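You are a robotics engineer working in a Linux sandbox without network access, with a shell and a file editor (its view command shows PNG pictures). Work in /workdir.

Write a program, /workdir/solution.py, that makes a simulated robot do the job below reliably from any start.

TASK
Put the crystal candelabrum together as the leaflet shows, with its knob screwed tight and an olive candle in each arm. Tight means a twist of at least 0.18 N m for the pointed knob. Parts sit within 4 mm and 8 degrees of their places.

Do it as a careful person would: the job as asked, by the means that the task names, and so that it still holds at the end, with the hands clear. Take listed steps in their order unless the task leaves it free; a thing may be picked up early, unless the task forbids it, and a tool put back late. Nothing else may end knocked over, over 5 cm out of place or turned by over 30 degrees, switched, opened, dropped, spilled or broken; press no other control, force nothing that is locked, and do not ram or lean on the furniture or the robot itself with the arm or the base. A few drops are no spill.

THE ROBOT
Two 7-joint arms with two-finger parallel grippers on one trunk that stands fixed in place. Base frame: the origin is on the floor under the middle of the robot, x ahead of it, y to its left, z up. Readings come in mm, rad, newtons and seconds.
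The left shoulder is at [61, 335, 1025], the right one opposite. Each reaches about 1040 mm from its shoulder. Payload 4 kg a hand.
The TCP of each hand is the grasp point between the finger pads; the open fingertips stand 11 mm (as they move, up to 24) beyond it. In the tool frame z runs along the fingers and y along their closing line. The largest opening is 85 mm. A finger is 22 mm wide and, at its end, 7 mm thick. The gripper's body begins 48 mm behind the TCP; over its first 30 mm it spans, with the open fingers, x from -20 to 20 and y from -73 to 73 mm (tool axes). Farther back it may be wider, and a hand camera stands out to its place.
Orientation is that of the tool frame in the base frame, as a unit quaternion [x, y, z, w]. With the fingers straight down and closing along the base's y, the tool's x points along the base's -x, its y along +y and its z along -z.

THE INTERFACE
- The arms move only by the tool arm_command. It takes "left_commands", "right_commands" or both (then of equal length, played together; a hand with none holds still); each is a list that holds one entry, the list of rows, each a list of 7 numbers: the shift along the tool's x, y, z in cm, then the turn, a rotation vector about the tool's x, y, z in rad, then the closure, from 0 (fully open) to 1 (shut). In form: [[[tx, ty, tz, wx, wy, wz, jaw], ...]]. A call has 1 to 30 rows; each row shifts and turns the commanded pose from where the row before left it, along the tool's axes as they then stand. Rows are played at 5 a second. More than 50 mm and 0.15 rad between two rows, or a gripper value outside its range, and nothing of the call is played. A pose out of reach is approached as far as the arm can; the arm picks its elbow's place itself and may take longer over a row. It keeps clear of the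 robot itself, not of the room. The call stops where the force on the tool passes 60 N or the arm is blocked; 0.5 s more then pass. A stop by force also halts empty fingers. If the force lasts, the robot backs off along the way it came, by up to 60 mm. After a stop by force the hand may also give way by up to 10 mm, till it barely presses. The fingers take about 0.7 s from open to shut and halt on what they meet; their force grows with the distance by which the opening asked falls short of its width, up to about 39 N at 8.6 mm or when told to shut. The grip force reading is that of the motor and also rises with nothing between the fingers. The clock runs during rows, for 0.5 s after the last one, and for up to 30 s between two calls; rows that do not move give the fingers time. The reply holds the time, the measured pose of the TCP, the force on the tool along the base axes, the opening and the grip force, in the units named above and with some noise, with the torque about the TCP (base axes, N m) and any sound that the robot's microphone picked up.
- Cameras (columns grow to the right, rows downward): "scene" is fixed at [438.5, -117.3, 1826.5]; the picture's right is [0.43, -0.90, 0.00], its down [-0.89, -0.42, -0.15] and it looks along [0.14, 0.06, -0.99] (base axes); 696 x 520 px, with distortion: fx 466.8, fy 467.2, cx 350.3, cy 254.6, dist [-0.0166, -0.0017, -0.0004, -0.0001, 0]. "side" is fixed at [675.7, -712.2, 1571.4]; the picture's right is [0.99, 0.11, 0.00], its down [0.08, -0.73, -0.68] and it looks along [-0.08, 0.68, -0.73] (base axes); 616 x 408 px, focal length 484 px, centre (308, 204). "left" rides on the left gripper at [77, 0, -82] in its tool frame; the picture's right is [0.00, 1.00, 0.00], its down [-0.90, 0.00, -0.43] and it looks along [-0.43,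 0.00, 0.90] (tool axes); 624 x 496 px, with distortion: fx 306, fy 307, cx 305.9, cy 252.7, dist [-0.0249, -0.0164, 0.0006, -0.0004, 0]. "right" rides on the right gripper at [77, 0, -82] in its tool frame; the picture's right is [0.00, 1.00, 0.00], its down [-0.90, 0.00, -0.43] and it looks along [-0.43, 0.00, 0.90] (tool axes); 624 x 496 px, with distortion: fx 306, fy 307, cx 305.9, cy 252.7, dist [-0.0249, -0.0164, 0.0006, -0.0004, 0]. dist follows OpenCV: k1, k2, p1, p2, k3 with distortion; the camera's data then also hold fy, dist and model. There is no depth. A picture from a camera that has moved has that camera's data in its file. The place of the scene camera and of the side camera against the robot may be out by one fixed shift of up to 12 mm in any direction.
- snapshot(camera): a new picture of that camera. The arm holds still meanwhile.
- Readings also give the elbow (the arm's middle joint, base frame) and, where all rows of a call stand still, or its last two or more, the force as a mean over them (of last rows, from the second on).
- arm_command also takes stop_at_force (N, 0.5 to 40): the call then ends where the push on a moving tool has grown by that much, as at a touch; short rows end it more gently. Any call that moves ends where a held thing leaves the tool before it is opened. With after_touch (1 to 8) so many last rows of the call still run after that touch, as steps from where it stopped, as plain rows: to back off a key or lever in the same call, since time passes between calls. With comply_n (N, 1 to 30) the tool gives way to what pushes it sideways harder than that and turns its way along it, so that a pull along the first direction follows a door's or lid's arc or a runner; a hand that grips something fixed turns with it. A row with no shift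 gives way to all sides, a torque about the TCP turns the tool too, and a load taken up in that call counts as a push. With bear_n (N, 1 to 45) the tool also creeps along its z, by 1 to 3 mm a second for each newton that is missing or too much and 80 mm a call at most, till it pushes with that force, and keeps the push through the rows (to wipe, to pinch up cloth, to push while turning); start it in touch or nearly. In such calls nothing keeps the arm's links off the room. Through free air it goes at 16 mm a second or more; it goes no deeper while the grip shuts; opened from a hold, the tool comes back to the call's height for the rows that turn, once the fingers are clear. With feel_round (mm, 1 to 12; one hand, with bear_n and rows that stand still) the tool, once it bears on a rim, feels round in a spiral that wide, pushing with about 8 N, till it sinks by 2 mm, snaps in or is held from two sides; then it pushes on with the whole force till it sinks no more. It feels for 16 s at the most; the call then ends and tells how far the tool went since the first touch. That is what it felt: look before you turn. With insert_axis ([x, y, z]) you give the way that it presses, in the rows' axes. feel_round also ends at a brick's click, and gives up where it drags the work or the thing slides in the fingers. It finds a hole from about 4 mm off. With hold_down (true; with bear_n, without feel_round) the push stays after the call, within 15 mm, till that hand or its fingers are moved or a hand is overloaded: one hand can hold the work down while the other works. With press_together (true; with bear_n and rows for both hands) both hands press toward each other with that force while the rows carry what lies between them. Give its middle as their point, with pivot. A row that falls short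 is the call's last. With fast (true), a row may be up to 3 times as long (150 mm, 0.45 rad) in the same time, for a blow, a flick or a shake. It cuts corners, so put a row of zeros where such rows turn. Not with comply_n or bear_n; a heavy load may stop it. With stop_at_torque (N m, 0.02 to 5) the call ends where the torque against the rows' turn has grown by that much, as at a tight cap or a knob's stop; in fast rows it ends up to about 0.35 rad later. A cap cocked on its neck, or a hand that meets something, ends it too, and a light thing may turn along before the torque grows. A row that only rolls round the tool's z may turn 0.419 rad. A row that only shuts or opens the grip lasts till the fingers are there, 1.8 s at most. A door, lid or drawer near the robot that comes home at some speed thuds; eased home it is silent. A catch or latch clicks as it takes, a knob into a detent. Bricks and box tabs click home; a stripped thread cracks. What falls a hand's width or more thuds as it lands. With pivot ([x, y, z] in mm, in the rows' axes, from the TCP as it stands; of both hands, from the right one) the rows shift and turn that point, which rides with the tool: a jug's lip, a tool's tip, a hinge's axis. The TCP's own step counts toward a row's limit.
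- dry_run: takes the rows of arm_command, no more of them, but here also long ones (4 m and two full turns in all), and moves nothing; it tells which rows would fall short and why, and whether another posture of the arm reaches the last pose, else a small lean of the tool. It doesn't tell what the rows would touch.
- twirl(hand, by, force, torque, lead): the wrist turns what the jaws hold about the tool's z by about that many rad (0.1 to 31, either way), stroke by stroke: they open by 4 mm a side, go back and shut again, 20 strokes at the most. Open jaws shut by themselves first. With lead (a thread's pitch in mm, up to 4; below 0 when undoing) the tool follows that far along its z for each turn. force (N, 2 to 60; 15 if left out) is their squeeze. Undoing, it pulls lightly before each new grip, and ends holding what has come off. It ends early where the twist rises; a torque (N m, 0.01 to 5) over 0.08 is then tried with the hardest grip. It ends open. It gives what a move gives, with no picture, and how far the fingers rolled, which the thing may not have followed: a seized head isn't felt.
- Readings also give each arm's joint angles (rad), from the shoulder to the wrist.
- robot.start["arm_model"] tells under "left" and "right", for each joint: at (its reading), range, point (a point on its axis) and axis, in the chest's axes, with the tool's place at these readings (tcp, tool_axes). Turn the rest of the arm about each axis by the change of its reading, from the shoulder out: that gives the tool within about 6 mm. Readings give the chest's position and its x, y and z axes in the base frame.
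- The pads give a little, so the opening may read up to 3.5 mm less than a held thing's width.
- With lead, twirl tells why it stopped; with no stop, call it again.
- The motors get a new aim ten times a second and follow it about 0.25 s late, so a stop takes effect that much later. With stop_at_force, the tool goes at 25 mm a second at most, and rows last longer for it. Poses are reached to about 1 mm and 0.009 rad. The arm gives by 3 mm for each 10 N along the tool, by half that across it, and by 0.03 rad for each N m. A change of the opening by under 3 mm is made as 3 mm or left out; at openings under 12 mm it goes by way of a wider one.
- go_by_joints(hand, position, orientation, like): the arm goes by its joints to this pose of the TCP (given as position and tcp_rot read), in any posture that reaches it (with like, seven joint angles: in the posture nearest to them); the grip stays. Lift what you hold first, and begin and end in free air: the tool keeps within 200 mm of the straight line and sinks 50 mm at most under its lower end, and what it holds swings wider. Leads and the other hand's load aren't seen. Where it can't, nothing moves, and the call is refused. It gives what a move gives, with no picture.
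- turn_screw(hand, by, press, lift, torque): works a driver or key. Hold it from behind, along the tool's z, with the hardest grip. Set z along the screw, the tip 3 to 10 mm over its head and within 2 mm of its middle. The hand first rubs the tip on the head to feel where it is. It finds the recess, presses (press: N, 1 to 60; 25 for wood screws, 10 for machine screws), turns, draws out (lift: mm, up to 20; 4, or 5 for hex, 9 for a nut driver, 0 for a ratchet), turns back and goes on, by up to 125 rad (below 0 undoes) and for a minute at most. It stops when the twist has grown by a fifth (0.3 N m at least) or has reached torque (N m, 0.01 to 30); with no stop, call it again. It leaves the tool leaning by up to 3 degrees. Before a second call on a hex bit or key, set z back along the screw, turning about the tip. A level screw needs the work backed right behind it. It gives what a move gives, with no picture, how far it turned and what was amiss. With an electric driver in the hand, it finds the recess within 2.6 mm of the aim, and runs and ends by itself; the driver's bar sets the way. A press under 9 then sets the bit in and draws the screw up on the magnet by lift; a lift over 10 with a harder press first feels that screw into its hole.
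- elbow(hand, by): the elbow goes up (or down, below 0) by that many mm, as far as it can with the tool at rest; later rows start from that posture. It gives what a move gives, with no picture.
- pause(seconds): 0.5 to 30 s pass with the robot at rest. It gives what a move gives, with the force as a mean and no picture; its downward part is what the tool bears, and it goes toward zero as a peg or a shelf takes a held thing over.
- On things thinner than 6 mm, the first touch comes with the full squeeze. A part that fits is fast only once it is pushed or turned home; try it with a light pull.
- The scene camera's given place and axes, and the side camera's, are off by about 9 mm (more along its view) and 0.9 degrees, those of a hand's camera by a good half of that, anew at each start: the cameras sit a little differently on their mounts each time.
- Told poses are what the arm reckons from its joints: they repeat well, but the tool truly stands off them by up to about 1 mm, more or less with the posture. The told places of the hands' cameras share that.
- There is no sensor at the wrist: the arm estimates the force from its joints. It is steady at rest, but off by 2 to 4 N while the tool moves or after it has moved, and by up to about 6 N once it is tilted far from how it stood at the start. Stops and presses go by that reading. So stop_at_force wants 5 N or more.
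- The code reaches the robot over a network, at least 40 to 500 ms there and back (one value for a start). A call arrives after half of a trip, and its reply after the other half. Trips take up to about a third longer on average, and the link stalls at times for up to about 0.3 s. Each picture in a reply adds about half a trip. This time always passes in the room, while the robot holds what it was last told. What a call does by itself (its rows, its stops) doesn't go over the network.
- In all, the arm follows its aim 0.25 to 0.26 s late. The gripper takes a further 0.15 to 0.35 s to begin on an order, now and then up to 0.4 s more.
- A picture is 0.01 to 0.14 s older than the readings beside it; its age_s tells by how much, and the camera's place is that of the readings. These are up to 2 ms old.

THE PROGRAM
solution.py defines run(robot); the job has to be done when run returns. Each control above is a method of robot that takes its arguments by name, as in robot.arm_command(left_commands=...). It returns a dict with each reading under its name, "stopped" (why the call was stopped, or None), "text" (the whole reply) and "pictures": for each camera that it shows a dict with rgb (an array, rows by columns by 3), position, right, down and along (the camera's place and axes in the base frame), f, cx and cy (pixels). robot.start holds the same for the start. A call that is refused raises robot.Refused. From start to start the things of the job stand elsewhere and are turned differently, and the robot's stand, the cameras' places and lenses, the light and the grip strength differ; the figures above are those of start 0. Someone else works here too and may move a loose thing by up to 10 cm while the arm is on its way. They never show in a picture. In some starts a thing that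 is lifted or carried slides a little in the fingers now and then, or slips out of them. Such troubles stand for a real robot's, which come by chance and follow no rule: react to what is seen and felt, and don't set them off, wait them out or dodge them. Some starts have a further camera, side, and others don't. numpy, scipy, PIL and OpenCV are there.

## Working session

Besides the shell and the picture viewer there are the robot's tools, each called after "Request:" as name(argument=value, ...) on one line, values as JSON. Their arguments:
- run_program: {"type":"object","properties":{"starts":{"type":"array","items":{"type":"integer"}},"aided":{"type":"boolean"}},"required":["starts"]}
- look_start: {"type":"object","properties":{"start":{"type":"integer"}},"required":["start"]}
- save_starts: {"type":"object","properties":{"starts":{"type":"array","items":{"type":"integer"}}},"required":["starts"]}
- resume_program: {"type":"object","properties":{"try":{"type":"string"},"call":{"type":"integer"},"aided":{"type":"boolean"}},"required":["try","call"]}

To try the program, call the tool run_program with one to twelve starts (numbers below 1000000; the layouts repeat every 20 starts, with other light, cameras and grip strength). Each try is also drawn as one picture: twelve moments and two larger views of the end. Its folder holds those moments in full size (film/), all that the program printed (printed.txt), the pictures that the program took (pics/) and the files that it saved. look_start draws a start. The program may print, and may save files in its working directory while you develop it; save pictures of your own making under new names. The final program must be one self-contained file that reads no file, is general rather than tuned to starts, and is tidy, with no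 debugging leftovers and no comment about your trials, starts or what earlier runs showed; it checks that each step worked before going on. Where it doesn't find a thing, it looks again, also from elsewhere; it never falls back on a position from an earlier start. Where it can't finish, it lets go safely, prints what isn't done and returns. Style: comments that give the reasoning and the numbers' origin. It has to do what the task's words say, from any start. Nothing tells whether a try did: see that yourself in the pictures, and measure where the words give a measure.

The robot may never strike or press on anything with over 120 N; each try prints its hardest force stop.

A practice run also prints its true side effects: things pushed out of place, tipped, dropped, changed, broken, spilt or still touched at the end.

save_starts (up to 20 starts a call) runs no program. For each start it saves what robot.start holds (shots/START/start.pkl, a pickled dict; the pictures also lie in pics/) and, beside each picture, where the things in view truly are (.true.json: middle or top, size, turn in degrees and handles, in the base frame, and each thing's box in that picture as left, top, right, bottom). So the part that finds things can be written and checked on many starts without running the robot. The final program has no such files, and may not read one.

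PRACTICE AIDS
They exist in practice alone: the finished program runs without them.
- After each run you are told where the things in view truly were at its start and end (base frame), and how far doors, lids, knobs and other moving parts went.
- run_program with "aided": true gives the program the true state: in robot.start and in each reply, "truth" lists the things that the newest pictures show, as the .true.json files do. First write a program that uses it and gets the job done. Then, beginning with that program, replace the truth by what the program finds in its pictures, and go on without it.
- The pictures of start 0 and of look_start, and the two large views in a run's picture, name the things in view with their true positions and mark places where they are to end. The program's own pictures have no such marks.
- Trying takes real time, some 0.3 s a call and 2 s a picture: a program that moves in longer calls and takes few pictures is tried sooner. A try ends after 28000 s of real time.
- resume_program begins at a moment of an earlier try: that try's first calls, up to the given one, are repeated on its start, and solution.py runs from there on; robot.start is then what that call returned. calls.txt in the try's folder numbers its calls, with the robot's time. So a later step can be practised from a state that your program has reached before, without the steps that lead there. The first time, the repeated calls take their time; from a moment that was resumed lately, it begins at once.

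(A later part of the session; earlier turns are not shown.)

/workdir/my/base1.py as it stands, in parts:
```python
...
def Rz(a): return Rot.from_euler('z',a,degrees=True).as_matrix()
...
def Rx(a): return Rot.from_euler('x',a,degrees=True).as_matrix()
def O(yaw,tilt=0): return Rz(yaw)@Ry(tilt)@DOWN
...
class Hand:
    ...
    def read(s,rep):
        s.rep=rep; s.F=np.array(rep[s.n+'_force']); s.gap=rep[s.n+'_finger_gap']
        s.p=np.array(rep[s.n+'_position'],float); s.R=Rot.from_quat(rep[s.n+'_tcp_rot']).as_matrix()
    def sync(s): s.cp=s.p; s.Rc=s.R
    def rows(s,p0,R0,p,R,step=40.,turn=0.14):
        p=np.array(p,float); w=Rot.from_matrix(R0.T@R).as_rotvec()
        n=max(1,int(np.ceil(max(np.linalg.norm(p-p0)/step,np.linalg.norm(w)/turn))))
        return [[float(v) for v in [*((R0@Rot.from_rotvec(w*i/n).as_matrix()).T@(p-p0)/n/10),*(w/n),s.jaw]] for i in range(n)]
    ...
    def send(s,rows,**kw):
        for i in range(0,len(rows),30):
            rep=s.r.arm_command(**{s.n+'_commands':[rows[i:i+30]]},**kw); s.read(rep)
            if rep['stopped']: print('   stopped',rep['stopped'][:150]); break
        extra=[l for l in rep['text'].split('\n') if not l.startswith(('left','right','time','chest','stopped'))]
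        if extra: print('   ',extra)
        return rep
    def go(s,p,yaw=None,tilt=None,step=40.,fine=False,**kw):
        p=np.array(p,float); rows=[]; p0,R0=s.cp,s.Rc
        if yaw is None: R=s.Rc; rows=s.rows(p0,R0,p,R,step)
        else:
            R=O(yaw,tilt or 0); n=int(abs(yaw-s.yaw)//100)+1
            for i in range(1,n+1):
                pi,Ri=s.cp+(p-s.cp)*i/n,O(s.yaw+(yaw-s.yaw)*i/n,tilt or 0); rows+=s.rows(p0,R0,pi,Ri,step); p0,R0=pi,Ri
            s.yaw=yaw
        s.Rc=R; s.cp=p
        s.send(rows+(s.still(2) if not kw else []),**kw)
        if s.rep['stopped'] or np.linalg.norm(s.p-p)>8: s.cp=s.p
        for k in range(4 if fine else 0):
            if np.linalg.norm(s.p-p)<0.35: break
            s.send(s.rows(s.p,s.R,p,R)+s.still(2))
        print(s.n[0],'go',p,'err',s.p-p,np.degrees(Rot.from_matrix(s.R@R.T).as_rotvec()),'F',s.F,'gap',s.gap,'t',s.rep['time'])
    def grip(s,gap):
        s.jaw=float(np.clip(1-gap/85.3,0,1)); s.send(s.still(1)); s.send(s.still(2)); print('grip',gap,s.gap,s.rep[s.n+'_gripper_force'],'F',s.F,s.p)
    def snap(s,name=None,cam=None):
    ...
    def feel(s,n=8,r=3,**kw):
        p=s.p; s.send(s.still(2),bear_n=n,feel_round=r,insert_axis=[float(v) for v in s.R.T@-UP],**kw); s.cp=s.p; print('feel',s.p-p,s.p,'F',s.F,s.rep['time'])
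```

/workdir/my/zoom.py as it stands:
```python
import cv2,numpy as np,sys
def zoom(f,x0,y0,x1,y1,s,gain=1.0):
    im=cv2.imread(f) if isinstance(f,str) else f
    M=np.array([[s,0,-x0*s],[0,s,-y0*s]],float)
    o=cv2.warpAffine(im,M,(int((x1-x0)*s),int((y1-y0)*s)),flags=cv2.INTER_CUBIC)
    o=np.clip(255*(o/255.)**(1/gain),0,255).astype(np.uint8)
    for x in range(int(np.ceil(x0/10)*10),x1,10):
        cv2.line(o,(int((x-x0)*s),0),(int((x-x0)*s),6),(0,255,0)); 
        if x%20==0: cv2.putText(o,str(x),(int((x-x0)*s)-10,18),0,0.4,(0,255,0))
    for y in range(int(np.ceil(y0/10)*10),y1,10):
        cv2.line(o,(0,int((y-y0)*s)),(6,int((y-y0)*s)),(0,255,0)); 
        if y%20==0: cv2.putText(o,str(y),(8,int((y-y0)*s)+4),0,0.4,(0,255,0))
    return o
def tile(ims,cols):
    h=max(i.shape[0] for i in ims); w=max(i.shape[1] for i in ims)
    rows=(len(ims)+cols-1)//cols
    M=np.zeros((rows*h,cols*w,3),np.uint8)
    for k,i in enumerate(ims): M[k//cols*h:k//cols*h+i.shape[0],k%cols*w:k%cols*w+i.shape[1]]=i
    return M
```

Request:
resume_program(try="008_start0", call=124, aided=true)

```text
start 0: the program ran to its end; ended at 525 s after 131 calls; force stops 0; side effects: none; picture: runs/010_start0/film.png
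truly, at the start (base frame, mm): large crystal bead middle [670.0, 125.0, 771.0], turned -90.0 degrees; small crystal bead middle [660.0, -135.0, 763.0], turned -90.0 degrees; slotted hub middle [575.0, 125.0, 756.0], turned -90.0 degrees; candle arm middle [751.0, 266.0, 781.0], turned -90.0 degrees; candle arm middle [689.0, 266.0, 781.0], turned -90.0 degrees; candle arm middle [627.0, 266.0, 781.0], turned -90.0 degrees; candle arm middle [565.0, 266.0, 781.0], turned -90.0 degrees; crystal drip ring middle [710.0, -220.0, 750.0], turned -90.0 degrees; crystal drip ring middle [710.0, -315.0, 750.0], turned -90.0 degrees; crystal drip ring middle [792.0, -220.0, 750.0], turned -90.0 degrees; crystal drip ring middle [792.0, -315.0, 750.0], turned -90.0 degrees; olive candle middle [560.0, -230.0, 807.0], turned -90.0 degrees; olive candle middle [560.0, -310.0, 807.0], turned -90.0 degrees; olive candle middle [625.0, -230.0, 807.0], turned -90.0 degrees; olive candle middle [625.0, -310.0, 807.0], turned -90.0 degrees; pointed knob middle [575.0, -135.0, 763.0], turned -90.0 degrees
truly, at the end (base frame, mm): large crystal bead middle [605.0, -10.0, 807.0], turned -89.0 degrees; small crystal bead middle [605.0, -9.0, 873.0], turned -89.0 degrees; slotted hub middle [605.0, -10.0, 844.0], turned -90.0 degrees; candle arm middle [656.0, -1.0, 767.0], turned -21.0 degrees; candle arm middle [604.0, 51.0, 869.0], turned 91.0 degrees; candle arm middle [544.0, -11.0, 869.0], turned -180.0 degrees; candle arm middle [553.0, -140.0, 755.0], turned 36.0 degrees; crystal drip ring middle [710.0, -220.0, 750.0], turned -90.0 degrees; crystal drip ring middle [710.0, -315.0, 750.0], turned -90.0 degrees; crystal drip ring middle [792.0, -220.0, 750.0], turned -90.0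 degrees; crystal drip ring middle [792.0, -315.0, 750.0], turned -90.0 degrees; olive candle middle [560.0, -230.0, 807.0], turned -90.0 degrees; olive candle middle [560.0, -310.0, 807.0], turned -90.0 degrees; olive candle middle [625.0, -230.0, 807.0], turned -90.0 degrees; olive candle middle [625.0, -310.0, 807.0], turned -90.0 degrees; pointed knob middle [605.0, -10.0, 909.0], turned -169.0 degrees
  2.8 -7.7] [-2.3  0.4 -0.2] F [1.2 0.4 0. ] gap 40.0 t 481.8
l go [744.1 238.2 888.7] err [-0.5 -4.6  0.7] [-2.3  0.4 -0.2] F [0.6 0.1 0.3] gap 40.0 t 483.4
grip 42 42.8 0.0 F [0.7 0.1 0.4] [743.6 233.6 889.3]
   truth [([751.0, 266.0, 781.0], -90.0, 3), ([605.0, 50.0, 869.0], 90.0, 2), ([544.0, -11.0, 869.0], -180.0, 2), ([553.0, -140.0, 755.0], 36.0, 73)]
goR [744.1 238.2 848.7] [-0.1 -5.7  0.6] [1.1 0.7 0.4]
l go [744.1 238.2 818.7] err [0.1 0.1 0.2] [-0.1 -0.1 -0.2] F [ 0.6  1.6 -0.4] gap 42.8 t 489.6
grip 0 20.9 38.7 F [ 0.9 -1.5  1.1] [744.2 237.5 819.1]
   truth [([751.0, 266.0, 782.0], -90.0, 2), ([605.0, 50.0, 869.0], 90.0, 2), ([544.0, -11.0, 869.0], -180.0, 2), ([553.0, -140.0, 755.0], 36.0, 73)]
l go [744.1 238.2 848.7] err [ 0.4 -0.7  0.3] [-0.1 -0.1 -0.2] F [ 0.6  1.7 -0.7] gap 21.2 t 494.8
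l go [744.1 238.2 988.7] err [-0.6  0.6  0.2] [-0.1 -0.2 -0.1] F [0.9 2.2 0.5] gap 21.2 t 496.6
   truth [([751.0, 265.0, 947.0], -90.0, 2), ([605.0, 50.0, 869.0], 90.0, 2), ([544.0, -11.0, 869.0], -180.0, 2), ([553.0, -140.0, 755.0], 36.0, 73)]
l go [691.9 -15.4 983.2] err [13.8 82.7  0.4] [  0.   -0.7 -29.5] F [ 1.2  0.9 -1.1] gap 21.2 t 499.9
l go [691.9 -15.4 935.2] err [-26.2  13.   -0.8] [ -0.3  -1.  -17.7] F [1.3 1.2 0.2] gap 20.9 t 506.7
   truth [([644.0, 19.0, 893.0], -22.0, 11), ([603.0, 50.0, 870.0], 93.0, 1), ([544.0, -11.0, 869.0], -180.0, 2), ([553.0, -140.0, 755.0], 36.0, 73)]
l go [691.9 -15.4 906.2] err [-23.2   9.4  21.8] [ -0.2  -1.8 -17.8] F [1.4 2.3 1.6] gap 20.9 t 509.3
   truth [([648.0, 15.0, 887.0], -22.0, 11), ([604.0, 50.0, 869.0], 91.0, 2), ([544.0, -11.0, 869.0], -180.0, 2), ([553.0, -140.0, 755.0], 36.0, 73)]
   stopped stopped in row 2 (left hand): it sank and bears again, or is held from two sides; the commanded pose is now the measured one
    ['the left tool went since the first touch: [-1.4, 1.3, -7.7]']
feel [ -1.1   1.3 -56.3] [667.6  -4.7 871.7] F [6.8 0.3 1.6] 516.0
   truth [([644.0, 15.0, 832.0], -21.0, 10), ([602.0, 51.0, 870.0], 90.0, 3), ([543.0, -11.0, 869.0], -180.0, 3), ([553.0, -140.0, 755.0], 36.0, 73)]
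grip 40 39.2 0.0 F [ 7.  -0.1  2.1] [667.3  -4.2 871.9]
l go [667.3  -4.2 951.9] err [ -0.1   0.8 -62.5] [ -1.5   1.3 -16.4] F [2.7 2.6 1.7] gap 39.6 t 520.6
   truth [([656.0, -1.0, 767.0], -21.0, 86), ([604.0, 51.0, 869.0], 91.0, 2), ([544.0, -11.0, 869.0], -180.0, 2), ([553.0, -140.0, 755.0], 36.0, 73)]
l go [ 450.  350. 1050.] err [111.   49.3  -6.8] [ -1.2   1.1 -16.1] F [0.1 0.3 0. ] gap 39.6 t 524.7
```

```bash
cd /workdir; head -62 runs/010_start0/printed.txt | sed 's/, (\[[0-9., ]*781.0\], -90.0, 3)//g' | cut -c1-150; python3 - <<'E'
import sys,glob; sys.path.insert(0,'my')
from zoom import *
fs=sorted(glob.glob('runs/010_start0/pics/*left.png'))
print([f[-12:-9] for f in fs])
E
```

```text
r go [ 604.8  -10.4 1007.3] err [ 0.3 -0.5 -0.1] [ 0.1 -0.   0. ] F [-0.4  0.7  1.3] gap 39.2 t 341.5
r go [ 420. -350. 1050.] err [-0.7  0.  -0.4] [ 0.2 -0.2 -0. ] F [1.4 1.4 1.3] gap 39.2 t 345.3
l go [564.3 238.  990. ] err [ 0.1 -0.1 -0.4] [ 0.2  0.1 -0.2] F [-0.2  3.   0. ] gap 72.4 t 348.8
l go [564.3 238.3 886.5] err [-0.3 -0.2  0.1] [ 0.1  0.2 -0.1] F [-0.8  1.2  1.4] gap 72.4 t 350.4
grip 42 42.5 0.1 F [-0.9  1.2  1.4] [564.  238.1 886.6]
   truth [([751.0, 266.0, 781.0], -90.0, 3)]
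goR [564.3 238.3 846.5] [ 0.1 -0.2 -0.2] [0.1 1.3 1.2]
l go [564.3 238.3 816.5] err [-0.1  0.1 -0.3] [-0.1  0.  -0.1] F [0.9 1.5 1.6] gap 42.5 t 355.2
grip 0 20.9 38.5 F [-0.1 -0.7  1. ] [564.1 236.7 816.7]
   truth [([751.0, 266.0, 781.0], -90.0, 3), ([565.0, 266.0, 781.0], -90.0, 2)]
l go [564.3 238.3 846.5] err [ 0.4 -0.7  0.2] [-0.2  0.  -0.1] F [ 0.5 -0.2 -2.4] gap 20.9 t 360.6
l go [564.3 238.3 986.5] err [-0.2 -0.8 -0.3] [ 0.  -0.1 -0.1] F [-0.3 -0.3  0.4] gap 20.9 t 362.5
   truth [([751.0, 266.0, 781.0], -90.0, 3), ([565.0, 265.0, 949.0], -90.0, 0)]
l go [604.4 -96.7 981. ] err [-3.4 13.1  4.2] [ 1.6 -0.6  0.3] F [0.4 8.9 6.4] gap 21.6 t 365.6
l go [604.4 -96.7 933. ] err [-0.1 -0.7  0. ] [-0.2  0.3 -0.1] F [ 0.4  2.3 -0.6] gap 20.5 t 372.1
   truth [([751.0, 266.0, 781.0], -90.0, 3), ([599.0, -71.0, 896.0], -76.0, 3)]
   stopped stopped in row 15 (left hand): the force on the tool changed by as much as was asked; the commanded pose now lies on the row's line, as far
l go [604.4 -96.7 904. ] err [-0.2 -0.1  3. ] [-0.1  0.3 -0.1] F [0.5 2.4 3.7] gap 20.5 t 376.3
   truth [([751.0, 266.0, 781.0], -90.0, 3), ([599.0, -70.0, 870.0], -75.0, 3)]
grip 40 40.3 0.1 F [0.2 2.4 2.7] [604.2 -96.8 907. ]
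l go [604.2 -96.8 987. ] err [ -0.9   1.2 -18.4] [-0.2  0.2  0. ] F [-0.2  0.5 -0.2] gap 40.3 t 380.6
   truth [([751.0, 266.0, 781.0], -90.0, 3), ([553.0, -140.0, 755.0], 36.0, 73)]
l go [626.3 238.  990. ] err [ 1.6  0.  -1.1] [-0.2  0.1 -0.1] F [1.6 0.5 0.6] gap 40.3 t 384.0
l go [626.3 238.3 886.5] err [ 1.1 -0.6 -1.7] [-0.2  0.2 -0.1] F [ 1.   2.1 -1.3] gap 40.3 t 385.6
grip 42 40.3 0.0 F [ 1.   2.1 -1.4] [627.4 237.7 885. ]
   truth [([751.0, 266.0, 781.0], -90.0, 3), ([553.0, -140.0, 755.0], 36.0, 73)]
goR [626.3 238.3 846.5] [ 1.1 -0.8 -1.2] [0.6 2.1 0. ]
l go [626.3 238.3 816.5] err [-0.7 -0.6  0.1] [-0.2 -0.3 -0. ] F [1.2 1.2 1.2] gap 40.3 t 394.9
grip 0 20.9 38.9 F [ 1.2 -2.7  0.2] [625.5 237.2 816.8]
   truth [([751.0, 266.0, 781.0], -90.0, 3), ([627.0, 266.0, 781.0], -90.0, 2), ([553.0, -140.0, 755.0], 36.0, 73)]
l go [626.3 238.3 846.5] err [-0.5  0.1  0. ] [-0.2 -0.3 -0. ] F [0.5 2.8 0.3] gap 20.9 t 399.8
l go [626.3 238.3 986.5] err [-1.3 -0.3  0.2] [-0.1 -0.2 -0.2] F [0.  0.2 1.2] gap 20.9 t 401.6
   truth [([751.0, 266.0, 781.0], -90.0, 3), ([626.0, 266.0, 950.0], -90.0, 0), ([553.0, -140.0, 755.0], 36.0, 73)]
l go [516.9  -9.2 981. ] err [-1.8  1.  -1.2] [-0.1 -0.2  0. ] F [ 1.8  1.  -1.2] gap 20.9 t 410.6
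l go [516.9  -9.2 933. ] err [ 0.5 -0.2  0. ] [-0.4  0.2  0.4] F [ 1.6  1.4 -0.4] gap 20.9 t 417.3
   truth [([751.0, 266.0, 781.0], -90.0, 3), ([545.0, -11.0, 896.0], -180.0, 0), ([553.0, -140.0, 755.0], 36.0, 73)]
   stopped stopped in row 15 (left hand): the force on the tool changed by as much as was asked; the commanded pose now lies on the row's line, as far
l go [516.9  -9.2 904. ] err [ 0.3 -0.6  3.1] [-0.3  0.   0.3] F [0.8 1.2 2.7] gap 20.9 t 421.2
   truth [([751.0, 266.0, 781.0], -90.0, 3), ([545.0, -11.0, 870.0], -180.0, 0), ([553.0, -140.0, 755.0], 36.0, 73)]
grip 40 40.0 0.2 F [0.3 0.7 2. ] [517.2  -9.7 907.1]
l go [517.2  -9.7 987.1] err [-0.6  0.8 -0.4] [-0.3  0.   0.3] F [1.  1.6 0.4] gap 40.0 t 425.2
   truth [([751.0, 266.0, 781.0], -90.0, 3), ([544.0, -11.0, 869.0], -180.0, 2), ([553.0, -140.0, 755.0], 36.0, 73)]
l go [688.3 238.  990. ] err [-0.7  2.1 -0.9] [-0.3  0.3  0.3] F [-0.5  0.3  0.3] gap 40.0 t 434.2
l go [688.3 238.3 886.5] err [-1.8  1.6 -1.3] [-0.2  0.3  0.5] F [1.  0.3 0.6] gap 40.0 t 435.8
grip 42 42.8 0.0 F [1.  0.4 0.6] [686.5 239.8 885.4]
   truth [([751.0, 266.0, 781.0], -90.0, 3), ([544.0, -11.0, 869.0], -180.0, 2), ([553.0, -140.0, 755.0], 36.0, 73)]
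goR [688.3 238.3 846.5] [-1.8  1.4 -0.8] [ 1.6 -0.4  0.2]
l go [688.3 238.3 816.5] err [-0.5 -0.7  0.3] [ 0.   0.1 -0.3] F [1.  1.3 0.4] gap 42.8 t 446.0
grip 0 20.9 38.7 F [ 1.2 -0.5  1.6] [687.9 236.9 817. ]
   truth [([751.0, 266.0, 781.0], -90.0, 3), ([689.0, 266.0, 781.0], -90.0, 2), ([544.0, -11.0, 869.0], -180.0, 2), ([553.0, -140.0, 755.0], 36.0, 73)
l go [688.3 238.3 846.5] err [-0.6 -0.8  0.1] [ 0.2  0.1 -0.2] F [-1.6  0.6  0. ] gap 20.9 t 450.9
l go [688.3 238.3 986.5] err [-0.4 -1.6  0.3] [ 0.2  0.2 -0.3] F [0.6 1.2 0.3] gap 20.9 t 452.7
   truth [([751.0, 266.0, 781.0], -90.0, 3), ([689.0, 264.0, 950.0], -90.0, 0), ([544.0, -11.0, 869.0], -180.0, 2), ([553.0, -140.0, 755.0], 36.0, 73)
l go [604.4  78.3 981. ] err [-0.7 -0.6  1. ] [ 0.1 -0.  -0.5] F [1.1 1.4 1.6] gap 20.9 t 458.7
l go [604.4  78.3 933. ] err [-0.9 -0.1 -0.5] [ 0.1 -0.1  0. ] F [0.2 1.7 0.8] gap 20.9 t 465.2
   truth [([751.0, 266.0, 781.0], -90.0, 3), ([603.0, 51.0, 896.0], 90.0, 1), ([544.0, -11.0, 869.0], -180.0, 2), ([553.0, -140.0, 755.0], 36.0, 73)]
   stopped stopped in row 7 (left hand): the force on the tool changed by as much as was asked; the commanded pose now lies on the row's line, as far 
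l go [604.4  78.3 904. ] err [-0.3  0.  22.5] [-0.3 -0.1  0. ] F [1.2 0.3 1.3] gap 20.9 t 467.3
   truth [([751.0, 266.0, 781.0], -90.0, 3), ([603.0, 50.0, 890.0], 90.0, 0), ([544.0, -11.0, 869.0], -180.0, 2), ([553.0, -140.0, 755.0], 36.0, 73)]
   stopped stopped in row 2 (left hand): it sank and bears again, or is held from two sides; the commanded pose is now the measured one
    ['the left tool went since the first touch: [0.6, 1.1, -21.7]']
feel [  1.1   1.6 -22.4] [605.2  79.9 904.1] F [2.3 1.7 1.2] 471.6
['159', '162', '166', '169', '171', '177', '179', '184', '189', '196', '199', '203', '206', '212', '215', '219', '225', '233', '236', '239', '241', '247', '250', '252', '256', '261', '265', '269', '272', '274', '280', '282', '284', '289']
```

```bash
cd /workdir
python3 - <<'E'
s=open('my/base1.py').read()
s=s.replace("if s.rep['stopped'] or np.linalg.norm(s.p-p)>8: s.cp=s.p","if s.rep['stopped'] or np.linalg.norm(s.p-p)>8: s.cp=s.p\n        elif not kw and np.linalg.norm(s.p-p)>1.0: s.sync()")
s=s.replace("        print(s.n[0],'go'","        if kw or np.linalg.norm(s.p-p)>2.5: print(s.n[0],'go'")
s=s.replace("print('grip',gap,s.gap,s.rep[s.n+'_gripper_force'],'F',s.F,s.p)","print('grip',s.gap,s.rep[s.n+'_gripper_force'],'F',s.F) if gap==0 else 0")
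s=s.replace("print('   stopped',rep['stopped'][:150])","print('   stopped',rep['stopped'][:110])")
open('my/base1.py','w').write(s)
E
cat > my/aided.py <<'E'
def truth(H,name,near,tag,exp=None):
    rep=H.r.snapshot(camera=H.n); T=[t for t in rep.get('truth',[]) if name in t['name']]
    if not T: print('  ',tag,name,'not seen'); return None
    t=min(T,key=lambda t:np.linalg.norm(np.array(t['centre'])-near)); d=np.array(t['centre'])-near
    print('  ',tag,name,'off',d,t['yaw'],t['tilt'],'gap',H.gap,'!!!!' if np.linalg.norm(d)>3.5 else '')
    return d
def job(H,name,c,g,yaw,tilt,gap,to,phi,above,hi,R0=None):
    print('==',name,H.rep['time'])
    g=np.array(g); H.go([*H.cp[:2],max(H.cp[2],hi-30)]); H.go([*g[:2],hi-30],yaw,tilt); H.grip(gap); H.go(g+[0,0,70])
    d=truth(H,name,c,'pre')
    if d is not None and np.linalg.norm(d)>3.5: g=g+d; c=c+d; H.go(g+[0,0,70]); truth(H,name,c,'pre2')
    o=g-c
    if R0 is not None:
        H.send(H.rows(H.cp,H.Rc,H.cp,R0@H.Rc)); H.Rc=R0@H.Rc; o=R0.T@o
    H.go(g,fine=True); H.grip(0); H.go(g+[0,0,30],step=6); truth(H,name,H.p-o,'lift')
    H.go([*g[:2],hi],yaw,tilt); o=Rz(phi)@o; t=to+o
    H.go([*t[:2],hi],yaw+phi,tilt); H.go(t+[0,0,above+6],fine=True)
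    d=truth(H,name,H.p-o,'over')
    if H.gap<3: return False
    if d is not None and np.linalg.norm(d)>2.2: t=t-d; H.go(t+[0,0,above+6],fine=True)
    H.go(t+[0,0,-4 if 'knob' not in name else -1],step=3,stop_at_force=6)
    if H.p[2]>t[2]+2.5: H.feel()
    if 'knob' in name:
        for i in range(5):
            r=H.r.twirl(hand=H.n,by=31,force=20,torque=0.27,lead=1.0); H.read(r); print('twirl',r['text'].split('rolled')[-1].split('\n'),H.p,r['time'])
            if r['stopped']: break
        y=H.R[:,1]; H.yaw=(np.degrees(np.arctan2(-y[0],y[1]))-30)%360-330; H.sync(); H.jaw=1-H.gap/85.3
    else: H.grip(gap)
    H.go(H.p-(45 if tilt>22 or tilt<-22 else 30)*H.R[:,2]); truth(H,name,to,'done')
    return True
def run(robot):
    L=Hand(robot,'left'); R=Hand(robot,'right')
    R.go([400,-400,1050])
    B=A(604.7,-9.7,745)
    c=A(670,125,771); job(L,'large',c,c-10*O(157.5,30)[:,2],157.5,30,66,B+[0,0,62],0,123,975)
    c=A(575,125,756); job(L,'hub',c,c-12*O(180,25)[:,2]+[0,0,2],180,25,76,B+[0,0,99],0,71,975)
    L.go([450,350,1000],90,0)
    c=A(660,-135,763); job(R,'small',c,c-12*O(-157.5,20)[:,2],-157.5,20,52,B+[0,0,128],0,49,975)
    c=A(575,-135,763); job(R,'knob',c,c+[0,0,8.5],-165,0,46,B+[0,0,170],0,7,975)
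    R.go(R.p+[0,0,40]); R.go([420,-350,1050],-90,0)
    for x,phi,yaw,tilt in ((565,90,0,20),(751,0,180,20),(689,-180,180,0),(627,-90,180,0)):
        c=A(x,266,781); g=c+Rx(2.7)@(A(0,-28,35.5)+[0,0,-24+(1 if not tilt else 4)]-24*O(yaw,tilt)[:,2])
        job(L,'arm',c,g,yaw,tilt,42,B+Rz(phi)@A(0,-59.5,126),phi,20,1015,Rx(2.7))
    L.go(L.p+[0,0,40]); L.go([420,380,1050],90,0)
    for c,cup,yaw,tilt,phi in ((A(792,-220,750),A(87.5,0,0),-165,20,0),(A(792,-315,750),A(0,87.5,0),-165,20,30),(A(710,-220,750),A(0,-87.5,0),-135,0,0),(A(710,-315,750),A(-87.5,0,0),-135,0,0)):
        g=c+[0,0,-5+1.5+11*np.sin(np.radians(tilt))]-22*O(yaw,tilt)[:,2]
        job(R,'ring',c,g,yaw,tilt,66,B+cup+[0,0,139],phi,26,985)
    for c,cup,yaw,tilt,phi in ((A(560,-310,807.5),A(87.5,0,0),-20,-30,90),(A(560,-230,807.5),A(0,87.5,0),-20,-30,30),(A(625,-310,807.5),A(0,-87.5,0),-20,-30,60),(A(625,-230,807.5),A(-87.5,0,0),-20,-30,30)):
        g=c+[0,0,30]-12*O(yaw,tilt)[:,2]
        job(R,'olive',c,g,yaw,tilt,36,B+cup+[0,0,139+62.5],phi,22,1120)
    R.go(R.p+[0,0,60]); R.go([420,-350,1100])
E
cat my/base1.py my/aided.py > solution.py
```

```text
(no output)
```

Request:
run_program(starts=[1], aided=true)

```text
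start 1: the program ran to its end; ended at 974 s after 441 calls; force stops 0; side effects: cb candle2 on the floor; picture: runs/011_start1/film.png
truly, at the start (base frame, mm): large crystal bead middle [670.0, 125.0, 771.0], turned -90.0 degrees; small crystal bead middle [660.0, -135.0, 763.0], turned -90.0 degrees; slotted hub middle [575.0, 125.0, 756.0], turned -90.0 degrees; candle arm middle [751.0, 266.0, 781.0], turned -90.0 degrees; candle arm middle [689.0, 266.0, 781.0], turned -90.0 degrees; candle arm middle [627.0, 266.0, 781.0], turned -90.0 degrees; candle arm middle [565.0, 266.0, 781.0], turned -90.0 degrees; crystal drip ring middle [710.0, -220.0, 750.0], turned -90.0 degrees; crystal drip ring middle [710.0, -315.0, 750.0], turned -90.0 degrees; crystal drip ring middle [792.0, -220.0, 750.0], turned -90.0 degrees; crystal drip ring middle [792.0, -315.0, 750.0], turned -90.0 degrees; olive candle middle [560.0, -230.0, 807.0], turned -90.0 degrees; olive candle middle [560.0, -310.0, 807.0], turned -90.0 degrees; olive candle middle [625.0, -230.0, 807.0], turned -90.0 degrees; olive candle middle [625.0, -310.0, 807.0], turned -90.0 degrees; pointed knob middle [575.0, -135.0, 763.0], turned -90.0 degrees
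truly, at the end (base frame, mm): large crystal bead middle [604.0, -10.0, 807.0], turned -91.0 degrees; small crystal bead middle [605.0, -9.0, 873.0], turned -90.0 degrees; slotted hub middle [605.0, -10.0, 844.0], turned -91.0 degrees; candle arm middle [603.0, -71.0, 869.0], turned -92.0 degrees; candle arm middle [606.0, 51.0, 869.0], turned 89.0 degrees; candle arm middle [544.0, -9.0, 869.0], turned 179.0 degrees; candle arm middle [665.0, -12.0, 869.0], turned -1.0 degrees; crystal drip ring middle [603.0, -99.0, 884.0], turned -91.0 degrees; crystal drip ring middle [516.0, -9.0, 884.0], turned -91.0 degrees; crystal drip ring middle [694.0, -12.0, 884.0], turned -94.0 degrees; crystal drip ring middle [606.0, 79.0, 884.0], turned -65.0 degrees; olive candle middle [607.0, 81.0, 945.0], turned -63.0 degrees; olive candle middle [577.0, -140.0, 752.0], turned 159.0 degrees; olive candle middle [335.0, 31.0, 12.0], turned -102.0 degrees; olive candle middle [609.0, -256.0, 762.0], turned 2.0 degrees; pointed knob middle [605.0, -10.0, 909.0], turned -119.0 degrees
 [ 676.8  -34.1 1043.8] err [ 0.5 -1.3 -5.8] [-0.2 -0.1  2.1] F [-1.5  0.4 -3.3] gap 35.6 t 797.9
   done olive off [-115.2 -130.3 -194.5] 159.0 90 gap 35.6 !!!!
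== olive 797.9
r go [ 677.3  -35.4 1090. ] err [  0.3  -1.  -20.1] [ 0.2  0.2 -0.5] F [-0.7  1.8 -2. ] gap 35.6 t 799.5
   pre olive off [ 0.   0.  -0.5] -90.0 0 gap 35.6 
grip 12.8 29.0 F [ 0.5  0.5 -1.2]
   lift olive off [-0.   0.4  0.2] -90.0 0 gap 12.8 
   over olive off [0.1 1.2 1. ] -60.0 0 gap 12.8 
   stopped stopped in row 7 (right hand): the force on the tool changed by as much as was asked; the commanded pose now l
r go [598.8  76.8 982.9] err [-0.7  0.2 22.2] [ 0.2 -0.6 -0.3] F [-1.9  2.   0.5] gap 12.8 t 832.1
   stopped stopped in row 2 (right hand): it sank and bears again, or is held from two sides; the commanded pose is now t
    ['the right tool went since the first touch: [-0.6, -0.5, -20.5]']
feel [ -0.7   0.  -21. ] [597.4  77.  984.1] F [-2.1 -0.1  0.1] 851.0
   done olive off [ 0.3  3.2 -1.5] -63.0 2 gap 35.6 !!!!
== olive 855.3
   pre olive off [ 0.   0.  -0.5] -90.0 0 gap 35.6 
grip 12.8 29.2 F [-1.8 -0.2 -1.2]
   lift olive off [0.7 0.7 0.2] -90.0 1 gap 12.8 
   over olive off [ 0.   1.4 -0.5] -30.0 0 gap 12.8 
   stopped stopped in row 6 (right hand): the force on the tool changed by as much as was asked; the commanded pose now l
r go [ 600.1 -101.1  982.9] err [-0.4 -0.1 23.7] [0.3 0.4 0.4] F [-2.2  1.8  3.1] gap 12.8 t 888.2
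    ['the right tool went since the first touch: [0.4, 0.7, -1.3]']
feel [ 0.6  1.  -1.9] [ 600.3 -100.2 1004.7] F [-2.2 -1.2  7.2] 905.5
    ['heard: thud']
r go [ 582.5 -114.1 1044.8] err [-0.4 -0.6 -5. ] [-0.2  0.2  0.2] F [-1.8 -0.6 -3.3] gap 35.6 t 910.5
   done olive off [  2.3 178.2  -1.5] -63.0 2 gap 35.6 !!!!
== olive 910.5
   pre olive off [ 0.   0.  -0.5] -90.0 0 gap 35.6 
grip 12.8 29.0 F [ 1.7  2.2 -1.3]
   lift olive off [ 0.2  1.1 -0.8] -90.0 0 gap 12.8 
   over olive off [-0.3  0.7 -0.7] -60.0 0 gap 12.8 
   stopped stopped in row 6 (right hand): the force on the tool changed by as much as was asked; the commanded pose now l
r go [511.3 -10.7 982.9] err [-0.5  0.3 23.9] [-0.1 -0.2  0.3] F [ 0.1 -1.2 -2.3] gap 12.8 t 946.7
    ['the right tool went since the first touch: [1.2, -1.6, -0.5]']
feel [ 1.6 -2.1 -1.6] [ 512.4  -12.5 1005.2] F [-1.9  3.   5.9] 964.1
    ['heard: thud']
r go [ 490.1  -16.5 1045.3] err [-0.1 -1.5 -4.6] [0.  0.  0.4] F [-1.3  1.3 -1.5] gap 35.6 t 969.2
   done olive off [89.8 90.7 -1.5] -63.0 2 gap 35.6 !!!!
```

```bash
cd /workdir; grep -v "stopped stopped" runs/011_start1/printed.txt | head -112 | cut -c1-120 | sed 's/ err \(\[[^]]*\]\) \[[^]]*\]/ \1/; s/^[lr] go \[[^]]*\]/go/' | tr -s ' ' | paste -sd' ' | sed 's/==/\n==/g'
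```

```text
== large 0.0  pre large off [0. 0. 0.] -90.0 0 gap 66.4  grip 44.4 29.0 F [-1.5 -0.6 1.8]  lift large off [-0.2 -0.9 -0.1] -90.0 0 gap 44.4   over large off [-0.7 -1.4 -0.1] -90.0 0 gap 44.4  go [0.1 0.3 4.3] F [-1.1 -1.1 1.2] gap 44.4 t 40.0  done large off [ 0.3 -0.3 0. ] -90.0 0 gap 66.0  
== hub 44.1  pre hub off [0. 0. 0.] -90.0 0 gap 76.0  grip 58.0 28.4 F [-3.2 0.7 1.6]  lift hub off [-0.1 -1. -0.6] -90.0 0 gap 58.0   over hub off [-0.4 -1.3 -0.3] -90.0 0 gap 58.0  go [-0.2 0.7 17.7] F [ 2. -1.8 -2.2] gap 58.0 t 79.7  ['the left tool went since the first touch: [0.1, 0.7, 0.0]'] feel [ -0.1 -0.1 -13.3] [599.3 -9.1 857.3] F [ 5.7 -2. 6.2] 97.8 go [-4.4 -0.3 -5.2] F [-0.9 -1.3 1. ] gap 75.6 t 102.5  done hub off [-0.7 -0.3 0. ] -92.0 0 gap 75.6  
== small 2.1  pre small off [0. 0. 0.] -90.0 0 gap 52.4  grip 30.4 28.0 F [ 0. 0.1 -1.6]  lift small off [-0.9 0.5 -1.1] -90.0 0 gap 30.4   over small off [-0.5 0.7 -0.9] -90.0 0 gap 30.4  go [ 0.5 -0.2 4.5] F [-1.6 0.7 -1.8] gap 30.4 t 141.3  done small off [0.3 0.7 0. ] -90.0 0 gap 51.6  
== knob 145.6  pre knob off [0. 0. 0.] -90.0 0 gap 45.6  grip 26.4 28.4 F [ 0.3 1.1 -2.5]  lift knob off [-0.3 1. -0.3] -90.0 0 gap 26.4   over knob off [-0.3 1.1 0.4] -89.0 0 gap 26.4  go [ 1. -0.9 0.8] F [-1. 0.5 -1.9] gap 26.4 t 179.6 twirl [': 15.184', 'strokes: 6'] [605.3 -10.4 921. ] 241.9 twirl [': 12.741', 'strokes: 5'] [605.5 -10.4 919.9] 301.8 twirl [': 10.28', 'strokes: 6', 'stopped: the twist at the wrist rose to the torque asked for'] [605. -10.7 919.9] 368.  done knob off [ 0.3 -0.3 -6. ] -119.0 0 gap 39.2 !!!! 
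== arm 106.5  pre arm off [0. 0. 0.] -90.0 3 gap 41.6  grip 20.8 28.3 F [ 0.4 3.6 -2. ]  lift arm off [-0.4 0.4 1.2] -90.0 3 gap 20.8   over arm off [ 0. -1. -0.1] 0.0 0 gap 20.8  go [0.3 0.3 3. ] F [-0.1 0.5 3.9] gap 20.8 t 408.6  done arm off [ 0.8 -1.3 -2. ] -1.0 2 gap 42.0  
== arm 412.5  pre arm off [0. 0. 0.] -90.0 3 gap 42.0  grip 20.8 28.6 F [-2. 0.1 1.7]  lift arm off [0.4 0.5 1.3] -90.0 3 gap 20.8   over arm off [-0.1 -0.8 0.1] -91.0 0 gap 20.8  go [-0.7 0.1 2.7] F [-2.3 -0.5 3.8] gap 20.8 t 450.7  done arm off [-1.7 -1.8 -2. ] -91.0 2 gap 42.0  
== arm 454.6  pre arm off [0. 0. 0.] -90.0 3 gap 42.0  grip 20.8 28.7 F [-0.2 2. 0.9]  lift arm off [0.3 0.9 1. ] -90.0 3 gap 20.8   over arm off [0.1 0. 0.1] 90.0 0 gap 20.8  go [ 0.3 -0.1 3.5] F [-0.7 3.6 1.1] gap 20.8 t 491.4  done arm off [ 1.3 0.2 -2. ] 89.0 2 gap 42.0  
== arm 495.5  pre arm off [0. 0. 0.] -90.0 3 gap 42.0  grip 20.8 28.3 F [-0.8 1.8 -0.1]  lift arm off [-1.2 -0.1 0.4] -90.0 3 gap 20.8   over arm off [-0.6 0.1 -0.4] -180.0 0 gap 20.8  go [-0.2 -0.1 3.7] F [-1.2 -0.9 1. ] gap 20.8 t 537.3  done arm off [-1.2 0.7 -2. ] 179.0 2 gap 42.0  
== ring 374.7  pre ring off [0. 0. 0.] -90.0 0 gap 66.0  grip 45.6 28.4 F [-1.2 1. -0.7]  lift ring off [ 0. 1. -0.8] -91.0 0 gap 45.6   over ring off [-0.4 1.2 -0.7] -91.0 0 gap 45.6  go [ 0.8 0.8 29.8] F [-1.5 1.6 -0.9] gap 45.6 t 582.6  ['the right tool went since the first touch: [2.4, 0.5, -24.7]'] feel [ 2.3 -0.2 -25.8] [688. -11. 904.9] F [-2.9 -0.9 -0.1] 590.2  done ring off [ 1.8 -1.3 0. ] -94.0 2 gap 66.4  
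== ring 594.1  pre ring off [0. 0. 0.] -90.0 0 gap 66.4  grip 46.0 28.8 F [-2. 1.4 -1.6]  lift ring off [-0.5 0.7 -0.3] -90.0 0 gap 46.0   over ring off [-0.8 1.1 -0.4] -62.0 1 gap 45.6  go [-0.3 -0.2 26.5] F [-1.3 0.8 -4.1] gap 45.2 t 629.3  ['the right tool went since the first touch: [0.8, 0.6, -1.5]'] feel [ 1.4 1.3 -23.5] [600.5 73.6 903.9] F [-1.2 0.5 6.9] 648.1 go [-2.2 -0. -6.2] F [-1.3 1.1 -0.8] gap 66.4 t 653.0  done ring off [1.3 1.2 0. ] -64.0 2 gap 66.4  
== ring 653.0  pre ring off [0. 0. 0.] -90.0 0 gap 66.0  grip 48.0 28.1 F [-0.7 0.1 -1.9]  lift ring off [-0.6 -0.1 -0.2] -90.0 1 gap 48.0   over ring off [-0.7 0.2 0. ] -91.0 1 gap 48.0  go [ 0.5 0.2 27.7] F [-0.3 0.3 -2.3] gap 48.0 t 682.5  ['the right tool went since the first touch: [0.6, -1.2, -22.0]'] feel [ 0.4 -1.5 -23.2] [605.6 -98.5 903. ] F [ 1. 0.8 -1.2] 691.5  done ring off [-0.7 -1.8 0. ] -91.0 3 gap 66.0  
== ring 695.4  pre ring off [0. 0. 0.] -90.0 0 gap 66.0  grip 48.0 28.2 F [ 0.1 2.2 -3.7]  lift ring off [ 0.1 -0.1 0. ] -90.0 1 gap 48.0   over ring off [-1. 0.2 0.1] -91.0 1 gap 48.0  go [-0.5 0.6 3.5] F [0.3 0.8 2.7] gap 48.0 t 726.9  done ring off [-1.2 0.7 0. ] -91.0 2 gap 66.0  
== olive 731.2  pre olive off [ 0. 0. -0.5] -90.0 0 gap 36.0  grip 12.8 28.6 F [ 0.1 1.6 -2.4]  lift olive off [ 0.4 1.2 -0.8] -90.0 0 gap 12.8  go [-25.5 -58.5 -2.5] F [-0.6 0.7 -2.5] gap 12.8 t 761.8 go [ 16.5 -10.9 0.5] F [-3.4 2.1 -2.2] gap 12.8 t 767.6  over olive off [ 2.3 0.6 -0. ] -18.0 1 gap 12.8  go [3.5 4.8 0.2] F [-3.4 1. -1.7] gap 12.8 t 773.1 go [ 2. 2.3 23. ] F [-2. 1.8 0. ] gap 12.8 t 775.3  ['the right tool went since the first touch: [0.4, -1.6, -1.6]'] feel [ 0.9 -1.3 -1.7] [ 690.7 -14.9 1004.2] F [0.2 2.3 7. ] 792.7  ['heard: thud'] go [ 0.5 -1.3 -5.8] F [-1.5 0.4 -3.3] gap 35.6 t 797.9  done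 olive off [-115.2 -130.3 -194.5] 159.0 90 gap 35.6 !!!! 
== olive 797.9
```

```bash
cd /workdir
python3 - <<'E'
import sys,glob; sys.path.insert(0,'my')
from zoom import *
fs=sorted(glob.glob('runs/011_start1/pics/*.png'))[4:]
print(len(fs),[f.split('/')[-1][:-4] for f in fs[16:]])
sel=[17,18,22,30, 32,33,34,42, 52,53,54,55]
cv2.imwrite('my/a.png',tile([zoom(fs[i],*((140,120,470,420) if i>31 else (170,120,500,420) if i==0 else (120,120,450,420) if i in (22,30) else (200,120,530,420)),1.42) for i in sel],4))
E
```

```text
64 ['139_left', '146_left', '154_left', '160_left', '166_left', '176_left', '184_left', '189_left', '196_left', '206_left', '212_left', '217_left', '224_left', '234_left', '243_left', '248_left', '256_right', '266_right', '274_right', '281_right', '287_right', '295_right', '304_right', '310_right', '317_right', '322_right', '330_right', '337_right', '343_right', '348_right', '356_right', '362_right', '368_right', '377_right', '386_right', '397_right', '403_right', '411_right', '419_right', '426_right', '432_right', '438_right', '446_right', '453_right', '459_right', '468_right', '476_right', '483_right']
```

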